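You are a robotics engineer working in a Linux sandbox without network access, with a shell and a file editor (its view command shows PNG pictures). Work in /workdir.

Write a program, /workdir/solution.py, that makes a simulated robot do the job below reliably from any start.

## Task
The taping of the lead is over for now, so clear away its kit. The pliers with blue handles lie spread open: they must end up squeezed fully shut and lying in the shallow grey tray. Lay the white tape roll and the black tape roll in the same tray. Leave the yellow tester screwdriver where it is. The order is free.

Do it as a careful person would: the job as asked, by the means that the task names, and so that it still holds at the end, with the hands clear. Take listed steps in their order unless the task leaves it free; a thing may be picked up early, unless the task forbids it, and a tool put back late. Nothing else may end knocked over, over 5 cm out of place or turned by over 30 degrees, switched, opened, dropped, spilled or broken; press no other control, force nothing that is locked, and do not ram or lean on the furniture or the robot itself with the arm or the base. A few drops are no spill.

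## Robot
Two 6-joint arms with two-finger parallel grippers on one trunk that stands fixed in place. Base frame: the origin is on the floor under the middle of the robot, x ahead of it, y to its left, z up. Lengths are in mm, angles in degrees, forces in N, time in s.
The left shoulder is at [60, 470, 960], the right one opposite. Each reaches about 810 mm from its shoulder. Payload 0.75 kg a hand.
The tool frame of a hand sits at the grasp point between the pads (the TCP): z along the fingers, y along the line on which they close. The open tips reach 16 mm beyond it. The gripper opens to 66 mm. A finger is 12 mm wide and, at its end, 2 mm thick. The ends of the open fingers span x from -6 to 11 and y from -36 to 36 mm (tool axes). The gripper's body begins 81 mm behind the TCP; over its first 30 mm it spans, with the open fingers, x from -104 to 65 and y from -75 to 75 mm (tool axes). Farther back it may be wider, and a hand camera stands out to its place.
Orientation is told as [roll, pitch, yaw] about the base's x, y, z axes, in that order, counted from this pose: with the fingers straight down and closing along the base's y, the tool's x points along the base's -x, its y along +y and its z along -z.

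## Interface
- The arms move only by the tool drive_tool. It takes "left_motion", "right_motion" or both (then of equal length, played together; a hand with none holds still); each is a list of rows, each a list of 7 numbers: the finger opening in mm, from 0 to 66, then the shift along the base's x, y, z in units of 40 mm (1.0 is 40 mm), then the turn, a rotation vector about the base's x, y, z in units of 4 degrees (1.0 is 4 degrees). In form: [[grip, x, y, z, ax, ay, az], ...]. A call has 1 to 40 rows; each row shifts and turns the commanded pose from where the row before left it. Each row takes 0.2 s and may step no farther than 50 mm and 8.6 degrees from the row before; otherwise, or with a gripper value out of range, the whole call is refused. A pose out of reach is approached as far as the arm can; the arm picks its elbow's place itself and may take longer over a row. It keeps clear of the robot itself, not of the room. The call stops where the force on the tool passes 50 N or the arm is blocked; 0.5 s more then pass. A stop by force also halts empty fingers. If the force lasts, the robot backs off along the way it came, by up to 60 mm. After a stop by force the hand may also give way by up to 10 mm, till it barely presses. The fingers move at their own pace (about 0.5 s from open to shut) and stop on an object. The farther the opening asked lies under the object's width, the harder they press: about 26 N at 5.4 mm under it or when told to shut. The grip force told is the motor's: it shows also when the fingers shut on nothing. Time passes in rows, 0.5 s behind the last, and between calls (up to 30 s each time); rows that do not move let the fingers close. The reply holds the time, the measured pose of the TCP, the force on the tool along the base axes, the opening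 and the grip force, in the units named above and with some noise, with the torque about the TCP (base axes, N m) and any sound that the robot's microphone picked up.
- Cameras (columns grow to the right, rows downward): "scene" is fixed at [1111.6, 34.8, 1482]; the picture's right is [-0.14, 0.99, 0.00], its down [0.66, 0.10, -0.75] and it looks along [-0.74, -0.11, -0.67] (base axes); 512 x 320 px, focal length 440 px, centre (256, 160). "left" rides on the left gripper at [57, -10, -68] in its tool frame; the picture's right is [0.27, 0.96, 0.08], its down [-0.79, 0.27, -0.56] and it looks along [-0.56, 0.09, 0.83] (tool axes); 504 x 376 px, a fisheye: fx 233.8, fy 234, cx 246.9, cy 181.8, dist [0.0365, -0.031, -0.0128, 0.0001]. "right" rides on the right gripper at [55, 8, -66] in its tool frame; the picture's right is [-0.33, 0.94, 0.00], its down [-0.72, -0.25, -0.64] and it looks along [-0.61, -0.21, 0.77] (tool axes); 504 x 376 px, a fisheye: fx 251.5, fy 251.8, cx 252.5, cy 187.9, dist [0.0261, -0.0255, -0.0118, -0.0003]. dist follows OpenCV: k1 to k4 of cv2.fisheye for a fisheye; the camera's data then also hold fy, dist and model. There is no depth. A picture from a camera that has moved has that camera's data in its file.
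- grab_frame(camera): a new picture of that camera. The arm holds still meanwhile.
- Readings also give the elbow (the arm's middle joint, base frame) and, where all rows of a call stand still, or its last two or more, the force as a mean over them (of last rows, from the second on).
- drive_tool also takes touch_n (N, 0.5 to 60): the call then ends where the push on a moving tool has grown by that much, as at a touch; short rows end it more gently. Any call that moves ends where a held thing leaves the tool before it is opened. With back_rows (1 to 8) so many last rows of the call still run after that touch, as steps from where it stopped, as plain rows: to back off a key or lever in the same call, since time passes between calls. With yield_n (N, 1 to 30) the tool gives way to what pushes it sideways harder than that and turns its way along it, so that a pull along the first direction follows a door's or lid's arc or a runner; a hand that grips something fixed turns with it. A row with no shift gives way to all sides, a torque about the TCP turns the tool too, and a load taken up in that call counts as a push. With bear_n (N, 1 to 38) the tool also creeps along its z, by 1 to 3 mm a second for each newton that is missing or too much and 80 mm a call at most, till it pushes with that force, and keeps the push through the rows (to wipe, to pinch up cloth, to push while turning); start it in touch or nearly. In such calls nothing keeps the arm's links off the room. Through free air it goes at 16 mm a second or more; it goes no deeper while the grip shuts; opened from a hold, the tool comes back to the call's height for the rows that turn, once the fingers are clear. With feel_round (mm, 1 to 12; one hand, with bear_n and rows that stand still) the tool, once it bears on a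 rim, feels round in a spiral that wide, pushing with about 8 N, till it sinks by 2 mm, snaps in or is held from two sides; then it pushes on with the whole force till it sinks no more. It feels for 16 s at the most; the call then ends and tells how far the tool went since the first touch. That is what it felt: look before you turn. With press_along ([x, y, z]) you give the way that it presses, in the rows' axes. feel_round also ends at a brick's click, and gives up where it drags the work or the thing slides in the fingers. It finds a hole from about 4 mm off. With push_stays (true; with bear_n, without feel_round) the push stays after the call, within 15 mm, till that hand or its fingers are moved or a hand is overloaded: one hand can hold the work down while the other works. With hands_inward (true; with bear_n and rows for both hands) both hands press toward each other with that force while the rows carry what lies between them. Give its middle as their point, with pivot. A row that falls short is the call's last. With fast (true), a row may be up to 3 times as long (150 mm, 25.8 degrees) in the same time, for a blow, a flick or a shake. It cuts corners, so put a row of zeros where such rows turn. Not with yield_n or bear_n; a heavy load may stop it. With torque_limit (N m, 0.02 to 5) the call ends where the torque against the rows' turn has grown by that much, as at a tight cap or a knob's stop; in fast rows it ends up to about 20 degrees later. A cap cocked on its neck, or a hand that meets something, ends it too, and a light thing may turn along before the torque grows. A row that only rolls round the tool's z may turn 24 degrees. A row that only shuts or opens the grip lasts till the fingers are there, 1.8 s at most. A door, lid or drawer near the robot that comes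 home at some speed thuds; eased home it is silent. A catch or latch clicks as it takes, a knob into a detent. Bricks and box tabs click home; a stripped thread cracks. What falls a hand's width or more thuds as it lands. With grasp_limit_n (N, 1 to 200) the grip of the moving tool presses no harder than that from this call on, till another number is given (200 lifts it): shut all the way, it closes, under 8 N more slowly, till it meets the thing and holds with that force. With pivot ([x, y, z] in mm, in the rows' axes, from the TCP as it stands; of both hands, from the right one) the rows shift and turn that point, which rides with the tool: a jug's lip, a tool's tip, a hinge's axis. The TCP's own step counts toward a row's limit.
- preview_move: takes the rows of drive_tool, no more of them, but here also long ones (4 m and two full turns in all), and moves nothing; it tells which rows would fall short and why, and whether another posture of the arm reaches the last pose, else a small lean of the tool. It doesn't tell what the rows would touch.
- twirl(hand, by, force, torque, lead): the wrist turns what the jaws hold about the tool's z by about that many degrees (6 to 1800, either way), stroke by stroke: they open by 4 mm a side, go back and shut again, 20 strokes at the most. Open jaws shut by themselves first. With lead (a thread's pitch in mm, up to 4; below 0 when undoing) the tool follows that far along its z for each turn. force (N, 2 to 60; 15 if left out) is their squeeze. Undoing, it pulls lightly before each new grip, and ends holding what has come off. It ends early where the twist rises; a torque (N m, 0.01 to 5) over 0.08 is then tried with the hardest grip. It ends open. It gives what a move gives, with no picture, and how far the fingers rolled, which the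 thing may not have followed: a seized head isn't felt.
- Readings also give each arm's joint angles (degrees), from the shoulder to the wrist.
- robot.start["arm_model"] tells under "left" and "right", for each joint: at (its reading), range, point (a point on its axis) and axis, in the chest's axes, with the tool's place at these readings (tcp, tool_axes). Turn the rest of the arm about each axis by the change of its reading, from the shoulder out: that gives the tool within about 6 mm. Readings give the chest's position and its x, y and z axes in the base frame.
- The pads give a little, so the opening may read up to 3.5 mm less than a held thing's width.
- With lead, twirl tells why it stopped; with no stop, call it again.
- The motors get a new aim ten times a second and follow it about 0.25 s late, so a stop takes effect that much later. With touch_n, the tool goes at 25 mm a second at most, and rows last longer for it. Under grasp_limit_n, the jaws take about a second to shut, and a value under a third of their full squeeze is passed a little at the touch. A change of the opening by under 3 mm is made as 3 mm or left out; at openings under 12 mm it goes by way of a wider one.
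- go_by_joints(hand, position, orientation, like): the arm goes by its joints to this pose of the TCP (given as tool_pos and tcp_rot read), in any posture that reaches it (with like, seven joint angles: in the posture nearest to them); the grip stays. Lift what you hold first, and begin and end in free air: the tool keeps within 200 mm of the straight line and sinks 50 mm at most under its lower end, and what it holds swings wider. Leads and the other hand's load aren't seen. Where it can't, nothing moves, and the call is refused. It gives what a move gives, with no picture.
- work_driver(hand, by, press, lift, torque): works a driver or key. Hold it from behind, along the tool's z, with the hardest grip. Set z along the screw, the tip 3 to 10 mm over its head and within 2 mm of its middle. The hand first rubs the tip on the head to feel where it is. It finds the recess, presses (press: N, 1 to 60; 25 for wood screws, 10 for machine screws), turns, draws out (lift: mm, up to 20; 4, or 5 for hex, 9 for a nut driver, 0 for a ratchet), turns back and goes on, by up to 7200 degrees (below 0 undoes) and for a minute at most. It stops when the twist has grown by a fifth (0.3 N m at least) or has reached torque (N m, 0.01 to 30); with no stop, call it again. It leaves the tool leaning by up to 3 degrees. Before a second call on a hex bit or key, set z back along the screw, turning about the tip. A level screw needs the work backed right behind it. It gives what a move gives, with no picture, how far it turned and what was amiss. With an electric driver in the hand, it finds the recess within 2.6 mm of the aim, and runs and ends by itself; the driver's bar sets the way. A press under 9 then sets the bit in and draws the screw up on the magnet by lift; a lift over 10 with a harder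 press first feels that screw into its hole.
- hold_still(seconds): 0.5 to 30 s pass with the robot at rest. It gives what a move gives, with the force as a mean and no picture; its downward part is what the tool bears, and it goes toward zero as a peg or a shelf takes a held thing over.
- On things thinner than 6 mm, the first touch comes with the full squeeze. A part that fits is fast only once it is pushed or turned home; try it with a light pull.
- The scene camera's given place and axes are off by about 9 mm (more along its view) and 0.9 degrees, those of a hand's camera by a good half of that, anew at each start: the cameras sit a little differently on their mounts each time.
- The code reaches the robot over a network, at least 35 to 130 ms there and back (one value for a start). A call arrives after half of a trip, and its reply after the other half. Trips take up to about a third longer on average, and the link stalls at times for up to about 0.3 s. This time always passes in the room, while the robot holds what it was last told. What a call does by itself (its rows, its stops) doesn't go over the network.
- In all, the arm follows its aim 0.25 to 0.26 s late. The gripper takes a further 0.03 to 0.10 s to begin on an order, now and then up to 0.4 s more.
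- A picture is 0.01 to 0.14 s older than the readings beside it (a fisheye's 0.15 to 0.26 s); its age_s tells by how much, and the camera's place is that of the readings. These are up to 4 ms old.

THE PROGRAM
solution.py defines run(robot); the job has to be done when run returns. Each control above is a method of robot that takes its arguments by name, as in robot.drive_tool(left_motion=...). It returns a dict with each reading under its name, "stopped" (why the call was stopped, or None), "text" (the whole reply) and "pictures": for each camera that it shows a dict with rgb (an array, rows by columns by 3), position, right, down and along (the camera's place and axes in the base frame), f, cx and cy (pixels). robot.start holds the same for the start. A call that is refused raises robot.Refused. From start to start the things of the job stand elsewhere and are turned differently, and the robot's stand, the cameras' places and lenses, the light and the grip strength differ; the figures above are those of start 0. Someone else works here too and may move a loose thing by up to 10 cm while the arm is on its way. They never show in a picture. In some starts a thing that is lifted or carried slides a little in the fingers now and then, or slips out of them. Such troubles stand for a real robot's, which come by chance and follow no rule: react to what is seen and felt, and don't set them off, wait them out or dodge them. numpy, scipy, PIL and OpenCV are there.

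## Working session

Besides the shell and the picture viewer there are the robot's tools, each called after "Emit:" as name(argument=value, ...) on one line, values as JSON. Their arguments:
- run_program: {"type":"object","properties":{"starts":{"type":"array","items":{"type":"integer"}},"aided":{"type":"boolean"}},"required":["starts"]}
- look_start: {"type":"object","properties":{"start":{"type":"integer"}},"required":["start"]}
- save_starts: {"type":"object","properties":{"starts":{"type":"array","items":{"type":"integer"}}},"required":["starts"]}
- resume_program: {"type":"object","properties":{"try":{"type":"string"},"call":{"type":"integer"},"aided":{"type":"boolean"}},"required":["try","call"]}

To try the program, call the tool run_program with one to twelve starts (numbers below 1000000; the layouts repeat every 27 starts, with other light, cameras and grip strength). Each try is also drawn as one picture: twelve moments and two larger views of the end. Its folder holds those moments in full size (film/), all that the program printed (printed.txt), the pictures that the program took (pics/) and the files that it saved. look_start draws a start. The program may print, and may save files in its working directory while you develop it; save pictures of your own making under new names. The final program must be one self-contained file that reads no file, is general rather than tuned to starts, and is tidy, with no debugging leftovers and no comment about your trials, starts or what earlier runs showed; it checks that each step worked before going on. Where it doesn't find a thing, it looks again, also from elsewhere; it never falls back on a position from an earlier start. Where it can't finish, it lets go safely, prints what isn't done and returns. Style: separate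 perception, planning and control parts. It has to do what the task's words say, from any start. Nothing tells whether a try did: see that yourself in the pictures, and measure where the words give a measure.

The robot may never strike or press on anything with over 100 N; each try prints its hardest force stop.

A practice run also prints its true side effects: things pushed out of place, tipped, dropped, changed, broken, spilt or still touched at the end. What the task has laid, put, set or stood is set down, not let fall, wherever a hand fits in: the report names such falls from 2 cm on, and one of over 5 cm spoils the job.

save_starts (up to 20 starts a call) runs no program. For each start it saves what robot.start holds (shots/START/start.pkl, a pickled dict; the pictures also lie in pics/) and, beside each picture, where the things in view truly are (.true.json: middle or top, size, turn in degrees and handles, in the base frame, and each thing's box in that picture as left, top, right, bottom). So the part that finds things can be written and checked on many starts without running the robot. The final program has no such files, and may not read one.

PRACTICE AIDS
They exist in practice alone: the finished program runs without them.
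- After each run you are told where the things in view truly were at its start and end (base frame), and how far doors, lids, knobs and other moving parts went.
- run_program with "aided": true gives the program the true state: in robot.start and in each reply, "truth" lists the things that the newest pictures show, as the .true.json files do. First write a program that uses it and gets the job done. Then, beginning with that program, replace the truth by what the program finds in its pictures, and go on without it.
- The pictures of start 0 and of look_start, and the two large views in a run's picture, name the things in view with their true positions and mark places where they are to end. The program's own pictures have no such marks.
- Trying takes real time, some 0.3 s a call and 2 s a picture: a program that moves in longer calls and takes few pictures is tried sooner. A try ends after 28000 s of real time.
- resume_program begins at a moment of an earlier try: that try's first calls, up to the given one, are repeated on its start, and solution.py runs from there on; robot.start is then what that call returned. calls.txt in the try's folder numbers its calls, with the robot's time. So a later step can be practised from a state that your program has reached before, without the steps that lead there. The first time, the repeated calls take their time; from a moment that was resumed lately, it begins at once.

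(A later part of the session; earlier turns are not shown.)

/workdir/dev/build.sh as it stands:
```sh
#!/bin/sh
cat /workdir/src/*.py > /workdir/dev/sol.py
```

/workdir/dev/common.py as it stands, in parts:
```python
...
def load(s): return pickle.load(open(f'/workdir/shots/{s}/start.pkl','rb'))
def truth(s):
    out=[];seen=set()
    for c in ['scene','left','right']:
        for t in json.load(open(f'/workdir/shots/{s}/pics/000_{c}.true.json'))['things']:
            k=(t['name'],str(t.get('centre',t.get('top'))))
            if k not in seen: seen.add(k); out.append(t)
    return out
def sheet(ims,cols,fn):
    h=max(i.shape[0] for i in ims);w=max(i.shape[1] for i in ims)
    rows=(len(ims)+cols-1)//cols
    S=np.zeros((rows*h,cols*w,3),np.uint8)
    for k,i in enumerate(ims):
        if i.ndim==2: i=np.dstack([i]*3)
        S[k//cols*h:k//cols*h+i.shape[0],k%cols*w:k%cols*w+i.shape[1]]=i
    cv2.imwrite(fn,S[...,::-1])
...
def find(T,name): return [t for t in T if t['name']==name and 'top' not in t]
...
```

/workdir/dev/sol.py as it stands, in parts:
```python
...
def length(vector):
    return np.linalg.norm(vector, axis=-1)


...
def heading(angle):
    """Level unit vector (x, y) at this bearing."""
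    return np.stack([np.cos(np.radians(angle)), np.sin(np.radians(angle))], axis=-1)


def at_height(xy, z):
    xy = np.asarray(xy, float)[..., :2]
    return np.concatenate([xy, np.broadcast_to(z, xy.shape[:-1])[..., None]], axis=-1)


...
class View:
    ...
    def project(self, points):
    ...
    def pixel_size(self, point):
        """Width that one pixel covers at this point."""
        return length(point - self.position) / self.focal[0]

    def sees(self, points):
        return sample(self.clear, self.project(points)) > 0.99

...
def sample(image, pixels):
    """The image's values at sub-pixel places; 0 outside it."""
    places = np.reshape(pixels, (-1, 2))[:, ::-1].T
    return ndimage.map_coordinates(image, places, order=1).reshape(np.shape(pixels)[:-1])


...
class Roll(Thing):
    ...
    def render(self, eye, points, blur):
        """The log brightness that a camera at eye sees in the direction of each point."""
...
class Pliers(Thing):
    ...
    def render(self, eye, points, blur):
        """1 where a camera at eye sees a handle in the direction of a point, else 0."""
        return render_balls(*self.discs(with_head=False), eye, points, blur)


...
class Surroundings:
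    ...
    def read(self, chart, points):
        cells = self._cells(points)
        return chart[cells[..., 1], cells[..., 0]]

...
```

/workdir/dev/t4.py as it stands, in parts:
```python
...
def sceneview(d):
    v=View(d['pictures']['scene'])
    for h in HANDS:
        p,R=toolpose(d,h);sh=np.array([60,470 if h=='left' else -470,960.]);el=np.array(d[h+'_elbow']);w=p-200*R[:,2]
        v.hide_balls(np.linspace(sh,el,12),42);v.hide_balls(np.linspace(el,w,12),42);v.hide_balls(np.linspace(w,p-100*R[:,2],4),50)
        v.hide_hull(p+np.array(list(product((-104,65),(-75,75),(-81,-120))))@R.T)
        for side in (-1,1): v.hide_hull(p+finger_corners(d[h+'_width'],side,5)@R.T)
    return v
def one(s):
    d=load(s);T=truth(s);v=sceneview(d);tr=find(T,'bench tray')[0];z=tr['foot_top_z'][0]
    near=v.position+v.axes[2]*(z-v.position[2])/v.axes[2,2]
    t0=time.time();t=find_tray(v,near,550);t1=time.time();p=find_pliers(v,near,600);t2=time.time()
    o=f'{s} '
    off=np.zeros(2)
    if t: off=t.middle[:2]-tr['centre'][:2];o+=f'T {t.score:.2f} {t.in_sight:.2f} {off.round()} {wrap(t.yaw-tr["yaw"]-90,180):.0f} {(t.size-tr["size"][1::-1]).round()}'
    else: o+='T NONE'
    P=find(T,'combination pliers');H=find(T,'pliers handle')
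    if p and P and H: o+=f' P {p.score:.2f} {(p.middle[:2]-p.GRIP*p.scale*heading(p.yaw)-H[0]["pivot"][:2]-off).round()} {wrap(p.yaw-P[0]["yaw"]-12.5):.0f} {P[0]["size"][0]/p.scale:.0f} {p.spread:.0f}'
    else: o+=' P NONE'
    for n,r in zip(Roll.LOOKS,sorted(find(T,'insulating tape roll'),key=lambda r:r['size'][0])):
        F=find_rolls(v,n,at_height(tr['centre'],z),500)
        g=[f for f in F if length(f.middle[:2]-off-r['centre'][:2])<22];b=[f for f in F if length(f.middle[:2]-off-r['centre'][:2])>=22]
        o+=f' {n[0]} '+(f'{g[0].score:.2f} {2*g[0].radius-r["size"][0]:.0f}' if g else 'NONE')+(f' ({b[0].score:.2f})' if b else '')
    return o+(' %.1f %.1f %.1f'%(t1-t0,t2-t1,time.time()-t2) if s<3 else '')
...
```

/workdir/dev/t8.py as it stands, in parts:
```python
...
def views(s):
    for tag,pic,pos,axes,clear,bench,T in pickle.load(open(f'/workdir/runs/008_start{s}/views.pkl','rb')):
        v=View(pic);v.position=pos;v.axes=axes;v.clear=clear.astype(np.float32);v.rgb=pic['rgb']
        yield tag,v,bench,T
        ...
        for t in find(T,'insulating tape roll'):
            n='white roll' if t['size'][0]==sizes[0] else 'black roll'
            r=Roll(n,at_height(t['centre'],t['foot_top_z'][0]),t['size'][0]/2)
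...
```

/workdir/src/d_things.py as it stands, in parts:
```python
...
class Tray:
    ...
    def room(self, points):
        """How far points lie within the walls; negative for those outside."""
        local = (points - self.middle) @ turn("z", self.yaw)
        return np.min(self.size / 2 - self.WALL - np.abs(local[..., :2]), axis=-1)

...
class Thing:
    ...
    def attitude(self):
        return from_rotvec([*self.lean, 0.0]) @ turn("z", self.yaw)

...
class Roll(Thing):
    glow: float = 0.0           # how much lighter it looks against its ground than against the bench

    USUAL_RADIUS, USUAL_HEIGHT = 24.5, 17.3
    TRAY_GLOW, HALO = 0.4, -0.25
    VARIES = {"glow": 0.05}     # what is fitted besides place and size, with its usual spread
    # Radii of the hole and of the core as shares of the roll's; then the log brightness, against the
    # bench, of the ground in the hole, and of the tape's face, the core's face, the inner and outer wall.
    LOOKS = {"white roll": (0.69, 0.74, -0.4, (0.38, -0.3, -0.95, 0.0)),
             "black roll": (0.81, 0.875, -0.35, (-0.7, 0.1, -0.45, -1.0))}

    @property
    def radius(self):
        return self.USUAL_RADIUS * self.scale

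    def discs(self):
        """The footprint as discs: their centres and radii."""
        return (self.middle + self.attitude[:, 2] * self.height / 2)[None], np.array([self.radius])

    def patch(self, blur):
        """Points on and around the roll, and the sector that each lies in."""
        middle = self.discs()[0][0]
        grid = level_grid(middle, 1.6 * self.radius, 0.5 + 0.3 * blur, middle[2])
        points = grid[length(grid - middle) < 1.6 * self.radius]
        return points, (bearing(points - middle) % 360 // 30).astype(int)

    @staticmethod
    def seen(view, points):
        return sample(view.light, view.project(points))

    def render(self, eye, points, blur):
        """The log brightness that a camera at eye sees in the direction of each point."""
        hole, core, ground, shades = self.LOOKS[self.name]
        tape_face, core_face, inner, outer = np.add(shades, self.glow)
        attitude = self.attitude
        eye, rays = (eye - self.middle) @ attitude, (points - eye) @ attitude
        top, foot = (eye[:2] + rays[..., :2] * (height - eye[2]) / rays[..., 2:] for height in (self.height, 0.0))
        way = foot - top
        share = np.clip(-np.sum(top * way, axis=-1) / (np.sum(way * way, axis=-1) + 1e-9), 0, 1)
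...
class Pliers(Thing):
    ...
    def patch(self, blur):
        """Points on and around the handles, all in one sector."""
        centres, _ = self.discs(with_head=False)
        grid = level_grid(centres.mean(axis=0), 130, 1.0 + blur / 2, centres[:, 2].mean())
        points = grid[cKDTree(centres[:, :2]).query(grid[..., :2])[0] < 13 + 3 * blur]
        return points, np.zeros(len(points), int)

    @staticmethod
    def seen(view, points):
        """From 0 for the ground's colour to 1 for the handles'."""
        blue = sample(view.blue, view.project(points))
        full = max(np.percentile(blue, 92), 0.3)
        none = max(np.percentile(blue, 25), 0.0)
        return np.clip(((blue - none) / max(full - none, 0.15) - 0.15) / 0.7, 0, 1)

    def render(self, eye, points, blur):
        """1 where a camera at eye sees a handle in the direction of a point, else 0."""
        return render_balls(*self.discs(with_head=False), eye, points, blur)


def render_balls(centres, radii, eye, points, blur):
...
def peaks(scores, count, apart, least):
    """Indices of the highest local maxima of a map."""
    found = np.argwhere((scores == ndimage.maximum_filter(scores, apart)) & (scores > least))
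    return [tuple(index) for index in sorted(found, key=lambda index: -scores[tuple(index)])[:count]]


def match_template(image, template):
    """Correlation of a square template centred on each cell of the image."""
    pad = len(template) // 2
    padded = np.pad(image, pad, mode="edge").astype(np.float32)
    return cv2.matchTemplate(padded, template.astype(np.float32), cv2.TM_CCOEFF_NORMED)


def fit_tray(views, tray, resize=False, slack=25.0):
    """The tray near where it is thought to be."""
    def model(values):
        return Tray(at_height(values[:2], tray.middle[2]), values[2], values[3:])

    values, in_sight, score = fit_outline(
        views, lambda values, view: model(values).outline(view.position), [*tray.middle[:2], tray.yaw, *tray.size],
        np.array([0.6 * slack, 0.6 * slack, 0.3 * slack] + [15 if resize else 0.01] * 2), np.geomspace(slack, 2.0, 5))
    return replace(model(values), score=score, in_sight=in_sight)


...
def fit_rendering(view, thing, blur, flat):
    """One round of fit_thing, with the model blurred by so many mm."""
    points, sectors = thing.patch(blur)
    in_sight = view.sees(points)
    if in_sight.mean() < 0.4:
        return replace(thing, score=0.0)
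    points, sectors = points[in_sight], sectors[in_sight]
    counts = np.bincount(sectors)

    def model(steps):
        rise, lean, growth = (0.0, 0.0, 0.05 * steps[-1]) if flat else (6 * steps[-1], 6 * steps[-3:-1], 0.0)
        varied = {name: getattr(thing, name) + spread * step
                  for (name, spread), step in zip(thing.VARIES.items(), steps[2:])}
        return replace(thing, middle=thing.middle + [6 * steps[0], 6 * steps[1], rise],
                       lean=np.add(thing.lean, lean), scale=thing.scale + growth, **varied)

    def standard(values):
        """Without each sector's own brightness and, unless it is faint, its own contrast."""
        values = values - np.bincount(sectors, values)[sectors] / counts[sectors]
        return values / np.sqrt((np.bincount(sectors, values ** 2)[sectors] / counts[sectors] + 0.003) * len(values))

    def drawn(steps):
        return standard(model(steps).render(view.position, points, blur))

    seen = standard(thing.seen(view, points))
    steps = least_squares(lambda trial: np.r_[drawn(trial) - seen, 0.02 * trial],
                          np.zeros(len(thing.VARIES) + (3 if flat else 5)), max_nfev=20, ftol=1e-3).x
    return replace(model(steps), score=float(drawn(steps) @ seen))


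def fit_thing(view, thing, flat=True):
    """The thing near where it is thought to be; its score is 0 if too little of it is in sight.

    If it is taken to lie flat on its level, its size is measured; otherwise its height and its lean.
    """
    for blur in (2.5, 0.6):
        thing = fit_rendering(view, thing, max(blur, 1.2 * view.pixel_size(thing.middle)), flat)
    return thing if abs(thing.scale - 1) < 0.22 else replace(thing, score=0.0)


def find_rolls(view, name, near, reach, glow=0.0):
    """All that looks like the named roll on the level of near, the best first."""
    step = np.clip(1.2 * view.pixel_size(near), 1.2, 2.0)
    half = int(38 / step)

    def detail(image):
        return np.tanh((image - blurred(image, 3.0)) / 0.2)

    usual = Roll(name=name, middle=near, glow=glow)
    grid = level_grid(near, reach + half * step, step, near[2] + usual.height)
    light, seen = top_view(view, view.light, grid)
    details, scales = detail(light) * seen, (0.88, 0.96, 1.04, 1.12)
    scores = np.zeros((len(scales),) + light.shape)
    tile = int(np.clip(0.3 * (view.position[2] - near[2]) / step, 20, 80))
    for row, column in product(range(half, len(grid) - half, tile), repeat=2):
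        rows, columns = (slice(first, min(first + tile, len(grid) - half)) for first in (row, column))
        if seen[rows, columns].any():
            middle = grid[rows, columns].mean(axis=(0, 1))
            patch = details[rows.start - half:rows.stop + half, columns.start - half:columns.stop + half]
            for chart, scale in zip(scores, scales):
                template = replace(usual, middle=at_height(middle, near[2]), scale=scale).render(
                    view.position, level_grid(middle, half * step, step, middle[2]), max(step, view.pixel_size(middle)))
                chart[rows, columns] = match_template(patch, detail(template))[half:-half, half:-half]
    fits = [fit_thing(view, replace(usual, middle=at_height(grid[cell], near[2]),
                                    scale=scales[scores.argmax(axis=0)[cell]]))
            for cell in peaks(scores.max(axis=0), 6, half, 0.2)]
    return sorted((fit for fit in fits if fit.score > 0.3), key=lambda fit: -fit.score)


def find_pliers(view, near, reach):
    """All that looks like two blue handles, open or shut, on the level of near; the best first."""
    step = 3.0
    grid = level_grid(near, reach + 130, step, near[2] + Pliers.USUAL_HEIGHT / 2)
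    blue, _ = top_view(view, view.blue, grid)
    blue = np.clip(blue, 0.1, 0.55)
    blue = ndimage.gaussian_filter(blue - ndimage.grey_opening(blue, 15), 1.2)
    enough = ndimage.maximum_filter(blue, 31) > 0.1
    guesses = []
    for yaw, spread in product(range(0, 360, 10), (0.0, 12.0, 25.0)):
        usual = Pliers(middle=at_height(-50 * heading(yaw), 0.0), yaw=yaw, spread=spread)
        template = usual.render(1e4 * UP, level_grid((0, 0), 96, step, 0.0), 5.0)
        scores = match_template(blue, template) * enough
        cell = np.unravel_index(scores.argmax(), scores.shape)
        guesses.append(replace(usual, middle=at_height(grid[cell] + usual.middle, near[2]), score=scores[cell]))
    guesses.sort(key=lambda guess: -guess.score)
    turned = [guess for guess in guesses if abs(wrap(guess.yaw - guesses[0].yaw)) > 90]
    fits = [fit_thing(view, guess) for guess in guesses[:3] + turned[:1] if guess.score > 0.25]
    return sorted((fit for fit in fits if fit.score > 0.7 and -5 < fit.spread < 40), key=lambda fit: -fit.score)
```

```bash
cd /workdir && python - <<'E'
p='src/d_things.py'
s=open(p).read()
s=s.replace('''(0.69, 0.74, -0.4, (0.38, -0.3, -0.95, 0.0))''','''(0.66, 0.725, -0.5, (0.37, -1.0, -1.2, -0.15))''').replace('''(0.81, 0.875, -0.35, (-0.7, 0.1, -0.45, -1.0))''','''(0.815, 0.885, -0.35, (-0.75, 0.3, -0.55, -1.1))''')
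s=s.replace("TRAY_GLOW, HALO = 0.4, -0.25","TRAY_GLOW, HALO = 0.35, -0.25")
old=s[s.index('        """Points on and around the roll, and'):s.index("    @staticmethod\n    def seen(view, points):\n        return sample")]
s=s.replace(old,'''        """Points on and around the roll's upper face, and the sector that each lies in."""
        points = self.ring(max(0.62 - blur / 10, 0.1), min(1.12 + blur / 7, 1.6))
        return points.reshape(-1, 3), np.repeat(np.arange(12), points[..., 0].size // 12)

    def ring(self, inner, outer):
        """Points in the plane of the upper face, between two shares of the radius."""
        spokes = heading(np.arange(0, 360, 3))[:, None] * np.linspace(inner, outer, 26)[:, None]
        return self.middle + at_height(spokes * self.radius, self.height) @ self.attitude.T

    def is_likely(self, view):
        """Only the white roll's face is much lighter than its hole."""
        face, hole = (np.median(self.seen(view, self.ring(*shares))) for shares in ((0.78, 0.96), (0.3, 0.62)))
        self.__dict__['c']=face-hole
        return True

''')
s=s.replace("    return thing if abs(thing.scale - 1) < 0.22 else","    return thing if abs(thing.scale - 1) < 0.22 and thing.is_likely(view) else")
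s=s.replace("max(blur, 1.2 * view.pixel_size(thing.middle))","max(blur, 1.4 * view.pixel_size(thing.middle))")
s=s.replace('''    @staticmethod
    def seen(view, points):
        """From 0''','''    def is_likely(self, view):
        return -5 < self.spread < 40

    @staticmethod
    def seen(view, points):
        """From 0''').replace(" and -5 < fit.spread < 40)",")")
open(p,'w').write(s)
E
dev/build.sh; cd dev; export OMP_NUM_THREADS=1 OPENBLAS_NUM_THREADS=1; cat > t9.py <<'E'
from t8 import *
import time
from multiprocessing import Pool
def one(s):
    T0=truth(s);sizes=sorted(t['size'][0] for t in find(T0,'insulating tape roll'));tr=find(T0,'bench tray')[0];O=[]
    for tag,v,bench,T in views(s):
        o=f'{s} {tag:7}'
        t0=Tray(at_height(tr['centre'],bench),tr['yaw']+90,np.array(tr['size'][1::-1]))
        if tag=='held': continue
        for n,sz in zip(Roll.LOOKS,sizes):
            t=[t for t in find(T,'insulating tape roll') if t['size'][0]==sz]
            if not t: continue
            c=at_height(t[0]['centre'],bench)
            if not v.sees(c): continue
            F=find_rolls(v,n,c,200,.35*(t0.room(c)>0))
            isroll=lambda f:any(length(f.middle[:2]-t['centre'][:2])<25 for t in find(T,'insulating tape roll'))
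            g=[f for f in F if length(f.middle-c)<25];b=[f for f in F if not isroll(f)];x=[f for f in F if isroll(f) and length(f.middle-c)>=25]
            o+=f' | {n[0]} '+(f'{g[0].score:.2f} {2*g[0].radius-sz:.0f} c{g[0].c:.1f}' if g else 'NONE')+(f' <{x[0].score:.2f} c{x[0].c:.1f}>' if x else '')+(f' ({b[0].score:.2f} c{b[0].c:.1f})' if b else '')
        O.append(o)
    return '\n'.join(O)
for o in Pool(2).imap(one,(1,3,6)): print(o)
E
time python t9.py; sed -i 's/p=find_pliers(v,near,600);/p=(find_pliers(v,near,600)+[None])[0];/; s/{2\*g\[0\].radius-r\["size"\]\[0\]:.0f}/{2*g[0].radius-r["size"][0]:.0f} c{g[0].c:.1f}/; s/({b\[0\].score:.2f})/({b[0].score:.2f} c{b[0].c:.1f})/' t4.py; python t4.py 0 16 | sed 's/T .* w / w /'
```

```text
1 tray    | w 0.94 -1 c1.1 (0.59 c0.4)
1 tray    | w 0.92 -2 c1.2 (0.59 c0.2)
1 high    | w 0.96 -0 c0.9 <0.71 c0.1> (0.52 c0.2) | b 0.82 -2 c0.1 <0.69 c0.9> (0.51 c-0.0)
1 high    | w 0.94 -0 c0.9 <0.69 c0.1> (0.53 c0.3) | b 0.62 -2 c0.1 <0.68 c0.9> (0.37 c-0.0)
1 mid     | w 0.95 -0 c0.9 (0.56 c0.1)
1 hover   | w 0.94 -0 c1.0
1 placed  | w 0.97 1 c1.2 (0.44 c0.2)
1 high    | w NONE (0.48 c0.3) | b 0.71 -2 c0.1 (0.40 c0.0)
1 high    | b 0.54 -2 c-0.1 (0.53 c0.0)
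1 mid     | b 0.65 -1 c0.0 (0.41 c-0.0)
1 hover   | b 0.59 -1 c0.0 (0.51 c-0.0)
1 placed  | w 0.97 1 c1.4 <0.39 c0.2> (0.64 c0.5) | b 0.75 1 c0.2 <0.68 c1.3> (0.33 c-0.0)
1 end     | w 0.98 -0 c1.2 <0.47 c0.2> | b 0.73 1 c0.3 <0.89 c1.2>
3 tray   
3 tray    | b 0.71 1 c0.1 (0.45 c0.0)
3 high    | w 0.95 1 c0.9 <0.71 c0.2> | b 0.85 -1 c0.1 <0.63 c0.7>
3 high    | w 0.94 0 c0.8 <0.67 c0.1> (0.46 c0.2) | b 0.83 -1 c0.1 <0.70 c0.6> (0.45 c-0.4)
3 mid     | w 0.92 0 c1.4
3 hover   | w 0.95 1 c1.6
3 placed  | w 0.95 2 c1.2 (0.69 c0.5)
3 high    | b 0.66 -1 c0.2
3 high    | b 0.62 -1 c0.0 (0.54 c-0.0)
3 mid     | b 0.76 -0 c0.3 (0.44 c-0.0)
3 hover   | b 0.77 1 c0.3 (0.54 c0.0)
3 placed  | b 0.79 4 c0.2 (0.51 c-0.1)
3 end     | w 0.96 1 c1.3 <0.68 c0.3> (0.68 c0.5) | b 0.72 1 c0.3 <0.52 c1.2>
6 tray    | w 0.95 -3 c1.4 <0.87 c0.5> (0.63 c0.7) | b 0.85 -11 c0.1
6 tray    | w 0.94 -3 c1.4
6 high    | w 0.91 -1 c1.3 <0.66 c0.2> (0.40 c0.1) | b 0.78 -3 c0.1 <0.40 c1.2>
6 high    | w 0.93 0 c1.2 <0.59 c-0.1> (0.43 c0.1) | b 0.85 -3 c0.0 <0.41 c1.1> (0.42 c0.1)
6 mid     | w 0.93 1 c1.6 <0.62 c0.2> | b 0.81 -1 c0.2
6 hover   | w 0.94 1 c1.7 <0.50 c0.4> (0.51 c0.9) | b 0.80 -2 c0.1 (0.42 c-0.1)
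6 placed  | b 0.87 -4 c0.2 (0.49 c-0.0)
6 high    | b 0.73 -6 c-0.1
6 high    | b 0.76 -3 c0.1 (0.31 c-0.1)
6 mid     | b 0.72 -1 c0.1 (0.35 c0.0)
6 hover   | b 0.74 -1 c0.2
6 placed 
6 end     | w 0.92 2 c1.2 <0.48 c0.3> (0.56 c0.5) | b 0.73 1 c0.3 <0.85 c1.2>
0  w 0.96 -2 c1.5 b 0.84 -8 c-0.2 1.2 0.9 0.4
1  w 0.92 -2 c1.6 (0.82 c0.7) b 0.81 -6 c-0.4 1.2 0.9 0.5
2  w NONE b NONE 1.2 1.0 0.4
3  w 0.94 -1 c1.3 b 0.88 -6 c-0.1
4  w NONE b NONE
5  w NONE b NONE
6  w 0.91 1 c1.2 b 0.84 -4 c-0.0
7  w 0.97 -4 c1.5 (0.81 c0.6) b 0.92 -7 c0.1
8  w 0.96 -2 c1.3 b 0.90 -6 c0.0
9  w NONE b NONE
10  w NONE b NONE
11  w NONE b NONE
12  w 0.97 -1 c1.7 b NONE
13  w 0.96 0 c1.6 (0.83 c0.7) b 0.91 -5 c-0.1 (0.71 c0.7)
14  w NONE b NONE
15  w 0.91 -2 c1.2 (0.82 c0.4) b 0.83 -9 c-0.1
real	0m24.072s
user	0m34.740s
sys	0m0.479s
```

```bash
cd /workdir/dev; export OMP_NUM_THREADS=1 OPENBLAS_NUM_THREADS=1; cat > t10.py <<'E'
from t8 import *
ims=[]
for s in (1,3):
    T0=truth(s);sizes=sorted(t['size'][0] for t in find(T0,'insulating tape roll'));tr=find(T0,'bench tray')[0]
    for tag,v,bench,T in views(s):
        if tag not in('high','hover','end'): continue
        t0=Tray(at_height(tr['centre'],bench),tr['yaw']+90,np.array(tr['size'][1::-1]))
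        n,sz='black roll',sizes[1]
        t=[t for t in find(T,'insulating tape roll') if t['size'][0]==sz]
        if not t: continue
        c=at_height(t[0]['centre'],bench)
        if not v.sees(c): continue
        F=[f for f in find_rolls(v,n,c,30,.4*(t0.room(c)>0)) if length(f.middle-c)<22]
        if not F: continue
        f=F[0];g=f.ring(.56,1.2)
        a=f.seen(v,g);m=f.render(v.position,g,max(.6,1.4*v.pixel_size(c)))
        im=np.clip(128+120*np.vstack([(a-a.mean()).T,(m-m.mean()).T]),0,255).astype(np.uint8);im=cv2.resize(im,None,fx=3.5,fy=3.5,interpolation=0);im=np.dstack([im]*3)
        cv2.putText(im,f'{s}{tag} {f.score:.2f}',(2,12),0,.45,(0,255,0));ims+=[np.pad(im,((3,3),(3,3),(0,0)))]
sheet(ims,3,'/workdir/out/b.png')
from t4 import sceneview
ims=[]
for s in (2,4,5,10,12,14):
    d=load(s);v=sceneview(d);ims.append((d['pictures']['scene']['rgb']*(.5+.5*v.clear[...,None])).astype(np.uint8))
sheet(ims,3,'/workdir/out/c.png')
E
python t10.py
```

```text
(no output)
```

View /workdir/out/b.png

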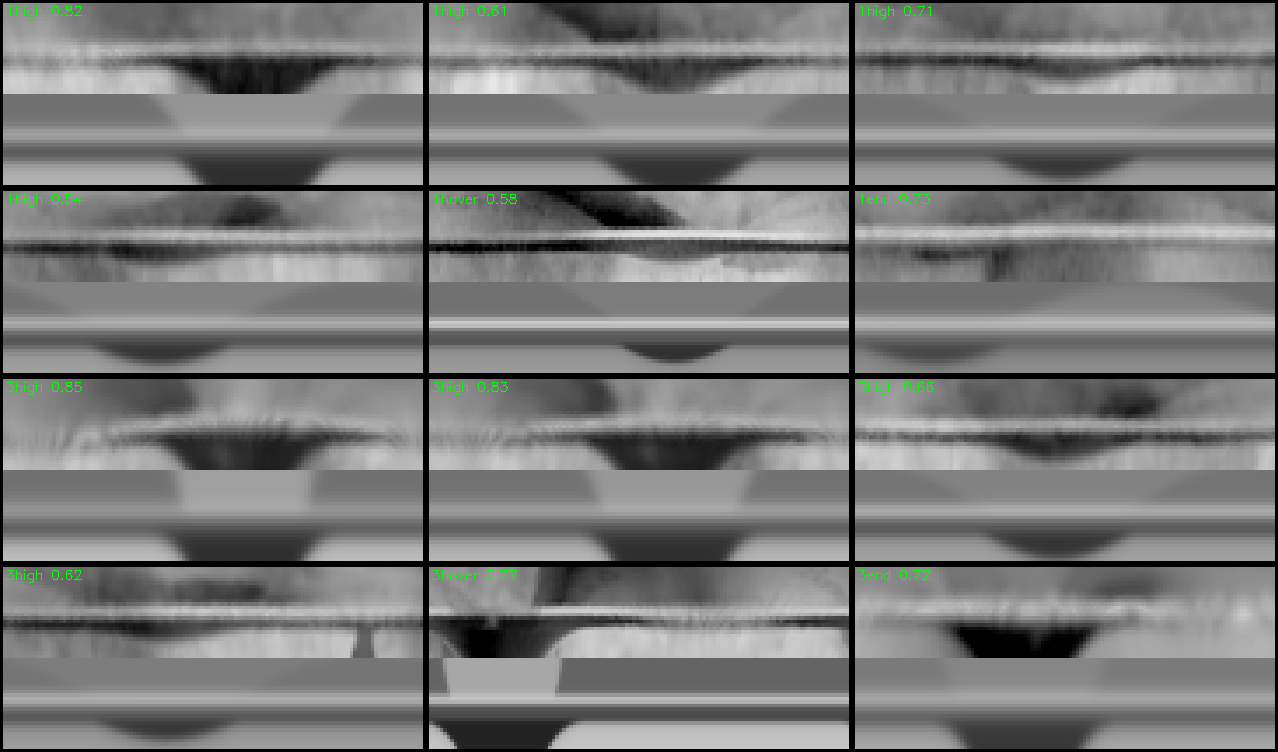

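View /workdir/out/c.png

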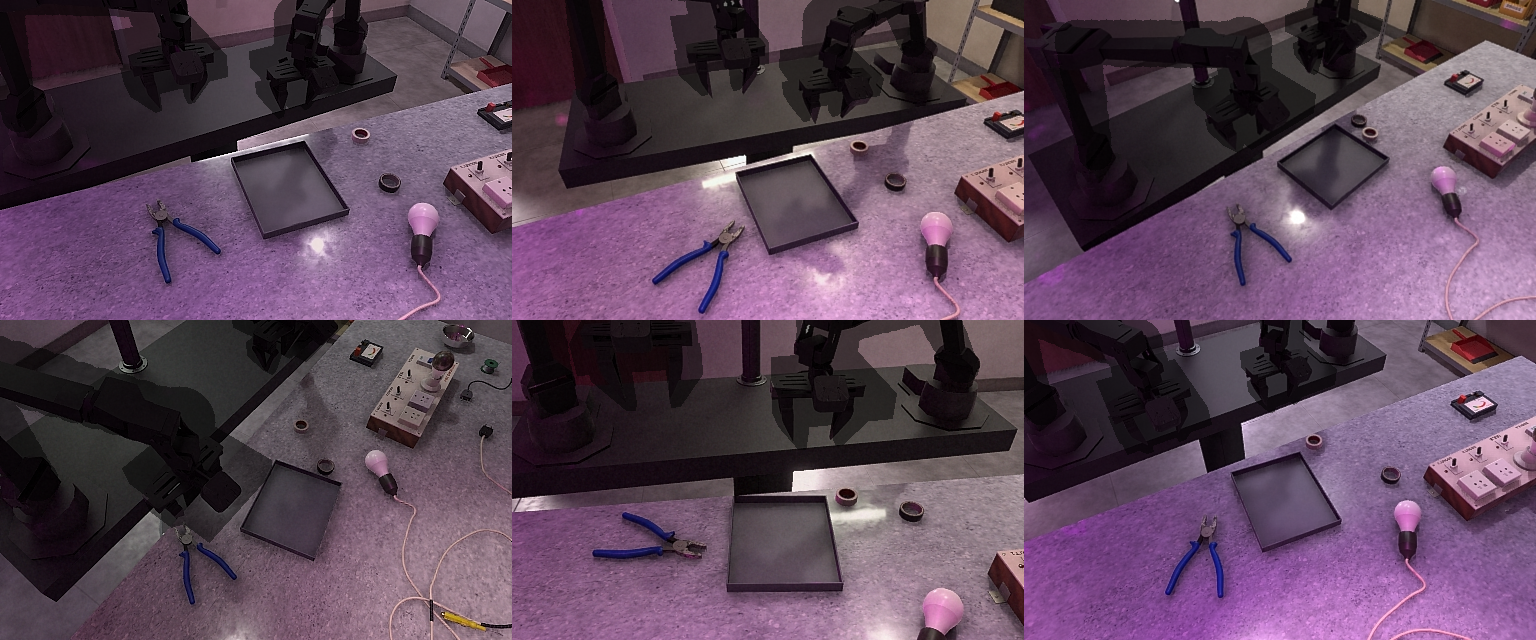

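```bash
cd /workdir && python - <<'E'
p='src/d_things.py'
s=open(p).read()
def rep(a,b,new):
    global s
    i=s.index(a);j=s.index(b,i);s=s[:i]+new+s[j:]
rep('''        """Points on and around the roll's upper face, and''','''    def ring(''','''        """Where to compare model and picture: spokes across the roll's upper face."""
        return self.ring(max(0.65 - blur / 9, 0.1), min(1.12 + blur / 8, 1.6))

''')
s=s.replace('''        return sample(view.light, view.project(points))

''','''        return sample(view.light, view.project(points))

    @staticmethod
    def pattern(spokes):
        """The edges along the spokes, at an even contrast all round."""
        spokes = ndimage.uniform_filter1d(spokes - ndimage.gaussian_filter1d(spokes, 4.0), 5, axis=0)
        power = ndimage.uniform_filter1d(np.mean(spokes ** 2, axis=1), 11)
        return spokes / np.sqrt(power[:, None] + 0.0005)

''')
s=s.replace('''"""Points on and around the handles, all in one sector."""''','''"""Where to compare model and picture: points on and around the handles."""''')
s=s.replace('''        points = grid[cKDTree(centres[:, :2]).query(grid[..., :2])[0] < 13 + 3 * blur]
        return points, np.zeros(len(points), int)
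''','''        return grid[cKDTree(centres[:, :2]).query(grid[..., :2])[0] < 13 + 3 * blur][:, None]
''')
s=s.replace('''- 0.15) / 0.7, 0, 1)

''','''- 0.15) / 0.7, 0, 1)

    @staticmethod
    def pattern(values):
        return (values - values.mean()) / (values.std() + 1e-3)

''')
rep('    points, sectors = thing.patch','    def model(steps)','''    points = thing.patch(blur)
    in_sight = view.sees(points).all(axis=1)
    if in_sight.mean() < 0.35:
        return replace(thing, score=0.0)
    points = points[in_sight]

''')
rep('''        """Without each sector's own''','''    def drawn''','''        return thing.pattern(values).ravel() / np.sqrt(values.size)

''')
rep('''def match_template''','''def fit_tray''','''def match_template(image, template, faint):
    """Correlation of a square template centred on each cell; low where the image's contrast is faint."""
    template = (template - template.mean()) / template.std() / template.size
    variance = ndimage.uniform_filter(image ** 2, len(template)) - ndimage.uniform_filter(image, len(template)) ** 2
    return cv2.filter2D(image, -1, template, borderType=cv2.BORDER_REFLECT) / np.sqrt(variance + faint ** 2)


''')
s=s.replace("match_template(patch, detail(template))","match_template(patch, detail(template), 0.2)")
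s=s.replace("match_template(blue, template) * enough","match_template(blue, template, 0.03)").replace("    enough = ndimage.maximum_filter(blue, 31) > 0.1\n","")
s=s.replace("peaks(scores.max(axis=0), 6, half, 0.2)","peaks(scores.max(axis=0), 8, half, 0.15)")
open(p,'w').write(s)
E
dev/build.sh; cd dev; export OMP_NUM_THREADS=1 OPENBLAS_NUM_THREADS=1; time python t9.py;  python t4.py 0 27 | sed 's/T .* P / P /'
```

```text
1 tray    | w 0.95 -1 c1.1 (0.35 c0.4)
1 tray    | w 0.94 -1 c1.2 (0.37 c0.0)
1 high    | w 0.95 -0 c0.9 <0.51 c0.1> (0.36 c0.3) | b 0.82 -1 c0.1 <0.77 c0.9>
1 high    | w 0.95 -1 c0.9 <0.52 c0.1> (0.42 c0.3) | b 0.76 -1 c0.1 <0.76 c0.9> (0.46 c-0.3)
1 mid     | w 0.93 -0 c0.9 (0.31 c0.2)
1 hover   | w 0.92 -0 c1.0 (0.41 c0.3)
1 placed  | w 0.97 1 c1.2 (0.40 c0.0)
1 high    | w NONE (0.42 c0.3) | b 0.79 -1 c0.1 (0.32 c-0.0)
1 high    | b 0.74 -1 c-0.1 (0.39 c-0.2)
1 mid     | b 0.77 -1 c0.0
1 hover   | b 0.74 -1 c-0.0
1 placed  | w 0.97 1 c1.4 <0.42 c0.1> (0.37 c0.2) | b 0.89 1 c0.2 <0.72 c1.4> (0.32 c-0.1)
1 end     | w 0.98 -0 c1.2 <0.55 c0.2> (0.40 c0.8) | b 0.88 1 c0.3 <0.86 c1.2> (0.31 c0.0)
3 tray   
3 tray    | b 0.83 1 c0.1 (0.34 c0.0)
3 high    | w 0.95 1 c0.9 <0.53 c0.2> (0.38 c0.0) | b 0.75 -0 c0.2 <0.73 c0.8> (0.32 c0.1)
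3 high    | w 0.93 0 c0.8 <0.52 c0.1> (0.36 c0.2) | b 0.81 -1 c0.1 <0.75 c0.8>
3 mid     | w 0.92 0 c1.4
3 hover   | w 0.92 1 c1.6 (0.49 c3.8)
3 placed  | w 0.94 2 c1.2 (0.39 c0.3)
3 high    | b 0.74 0 c0.2
3 high    | b 0.74 -0 c-0.0 (0.33 c-0.1)
3 mid     | b 0.79 0 c0.3 (0.35 c-0.3)
3 hover   | b 0.78 1 c0.3 (0.33 c0.0)
3 placed  | b 0.85 4 c0.2 (0.33 c-0.1)
3 end     | w 0.96 1 c1.3 <0.65 c0.3> (0.48 c0.5) | b 0.75 1 c0.3 <0.77 c1.3>
6 tray    | w 0.88 -4 c1.4 <0.67 c0.4> (0.36 c0.7) | b 0.60 -5 c0.4
6 tray    | w 0.91 -3 c1.4 (0.34 c0.0)
6 high    | w 0.92 -1 c1.2 <0.49 c0.2> | b 0.71 -2 c0.1 <0.67 c1.2>
6 high    | w 0.93 -0 c1.2 <0.58 c0.3> (0.30 c0.1) | b 0.87 -2 c-0.0 <0.69 c1.2> (0.41 c0.2)
6 mid     | w 0.92 1 c1.6 <0.46 c0.6> | b 0.80 -1 c0.2
6 hover   | w 0.88 0 c1.7 <0.48 c0.2> (0.54 c0.9) | b 0.73 -2 c0.1 (0.38 c-0.1)
6 placed  | b 0.60 -2 c0.3 (0.39 c0.0)
6 high    | b 0.74 -2 c0.2
6 high    | b 0.74 -2 c0.1
6 mid     | b 0.79 -1 c0.1 (0.32 c0.0)
6 hover   | b 0.73 -1 c0.2
6 placed 
6 end     | w 0.95 2 c1.2 <0.66 c0.3> (0.45 c0.5) | b 0.89 1 c0.3 <0.82 c1.2>
0  P 0.98 [-2.  3.] 0 211 25 w 0.95 -2 c1.5 (0.78 c0.7) b 0.60 -6 c-0.3 (0.70 c1.4) 1.2 1.7 1.9
1  P 0.97 [-2. -1.] 0 211 25 w 0.93 -1 c1.6 (0.74 c0.7) b 0.63 -6 c-0.5 (0.67 c1.5) 1.4 1.6 1.8
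2  P 0.97 [-4.  5.] -1 207 24 w 0.92 -1 c1.4 (0.74 c0.6) b 0.63 -6 c-0.1 (0.65 c1.3) 1.3 1.7 1.7
3  P 0.98 [-2. -4.] -0 204 25 w 0.93 -1 c1.4 (0.64 c0.4) b 0.76 -5 c-0.1 (0.48 c-0.1)
4  P 0.98 [-6.  4.] -0 211 25 w 0.92 -4 c1.6 (0.75 c0.5) b 0.64 -7 c-0.1 (0.41 c-0.0)
5  P 0.97 [-2.  5.] 0 210 25 w 0.89 -4 c1.2 (0.70 c0.6) b 0.77 -8 c-0.2 (0.45 c-0.0)
6  P 0.96 [-9. -4.] 0 209 25 w 0.91 1 c1.2 (0.65 c0.7) b 0.66 -4 c-0.1 (0.35 c-0.0)
7  P 0.98 [-2.  1.] 1 207 25 w 0.91 -4 c1.5 (0.73 c0.6) b 0.68 -6 c0.1 (0.34 c0.0)
8  P 0.97 [2. 0.] -0 207 25 w 0.94 -1 c1.3 (0.64 c0.5) b 0.70 -5 c0.0 (0.39 c0.0)
9  P 0.97 [-4. -1.] 1 212 27 w NONE (0.75 c0.7) b 0.67 -7 c-0.4 (0.60 c-0.0)
10  P 0.97 [4. 3.] 1 211 25 w 0.92 -2 c1.1 (0.66 c0.2) b NONE (0.39 c0.0)
11  P 0.95 [-23.  -7.] -0 212 26 w NONE (0.90 c0.8) b 0.72 -7 c-0.2 (0.52 c0.1)
12  P 0.97 [-4. -2.] -0 205 25 w 0.90 -1 c1.7 (0.80 c-0.1) b 0.63 -5 c-0.1 (0.48 c-0.2)
13  P 0.97 [-2. -2.] -0 208 25 w 0.92 -0 c1.6 (0.70 c0.7) b 0.67 -4 c-0.1 (0.39 c0.9)
14  P 0.98 [-1. -1.] 1 204 24 w 0.92 -2 c1.3 (0.77 c0.5) b 0.65 -7 c-0.1 (0.44 c-0.2)
15  P 0.97 [-3.  4.] -0 211 25 w 0.92 -2 c1.1 (0.69 c0.4) b 0.67 -9 c-0.1 (0.73 c0.9)
16  P 0.97 [14. -1.] -0 207 25 w 0.92 -2 c1.4 (0.69 c0.6) b 0.73 -6 c-0.0 (0.34 c0.1)
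17  P 0.98 [-18.  -5.] 0 203 25 w 0.94 -2 c1.8 (0.62 c0.4) b 0.70 -2 c0.0 (0.68 c1.8)
18  P 0.97 [  8. -17.] 0 204 26 w NONE (0.89 c1.0) b 0.74 -7 c0.1 (0.53 c0.0)
19  P 0.98 [-7.  4.] 0 212 25 w 0.92 -3 c1.4 (0.75 c0.4) b 0.73 -5 c-0.2 (0.48 c-0.0)
20  P 0.97 [-4.  0.] 0 208 25 w 0.91 -2 c1.3 (0.67 c0.6) b 0.74 -5 c-0.1 (0.63 c1.3)
21  P 0.96 [5. 1.] 1 211 26 w 0.87 -3 c1.2 (0.76 c0.5) b 0.75 -8 c-0.2 (0.56 c-0.2)
22  P 0.97 [-2.  9.] -1 211 26 w 0.93 -3 c1.1 (0.78 c0.6) b 0.56 -8 c-0.0 (0.71 c1.0)
23  P 0.98 [4. 6.] 0 216 25 w 0.91 -4 c1.4 (0.78 c0.9) b 0.70 -7 c-0.2 (0.39 c0.0)
24  P 0.95 [ -8. -22.] 1 217 26 w NONE (0.71 c0.7) b NONE (0.48 c0.0)
25  P 0.94 [-5. -0.] 0 201 25 w 0.94 -2 c1.4 (0.78 c0.6) b 0.65 -6 c-0.1 (0.73 c1.3)
26  P 0.98 [2. 0.] 2 212 25 w 0.92 -3 c1.3 (0.74 c0.7) b 0.68 -6 c-0.2 (0.37 c0.0)
real	0m30.661s
user	0m46.027s
sys	0m0.493s
```

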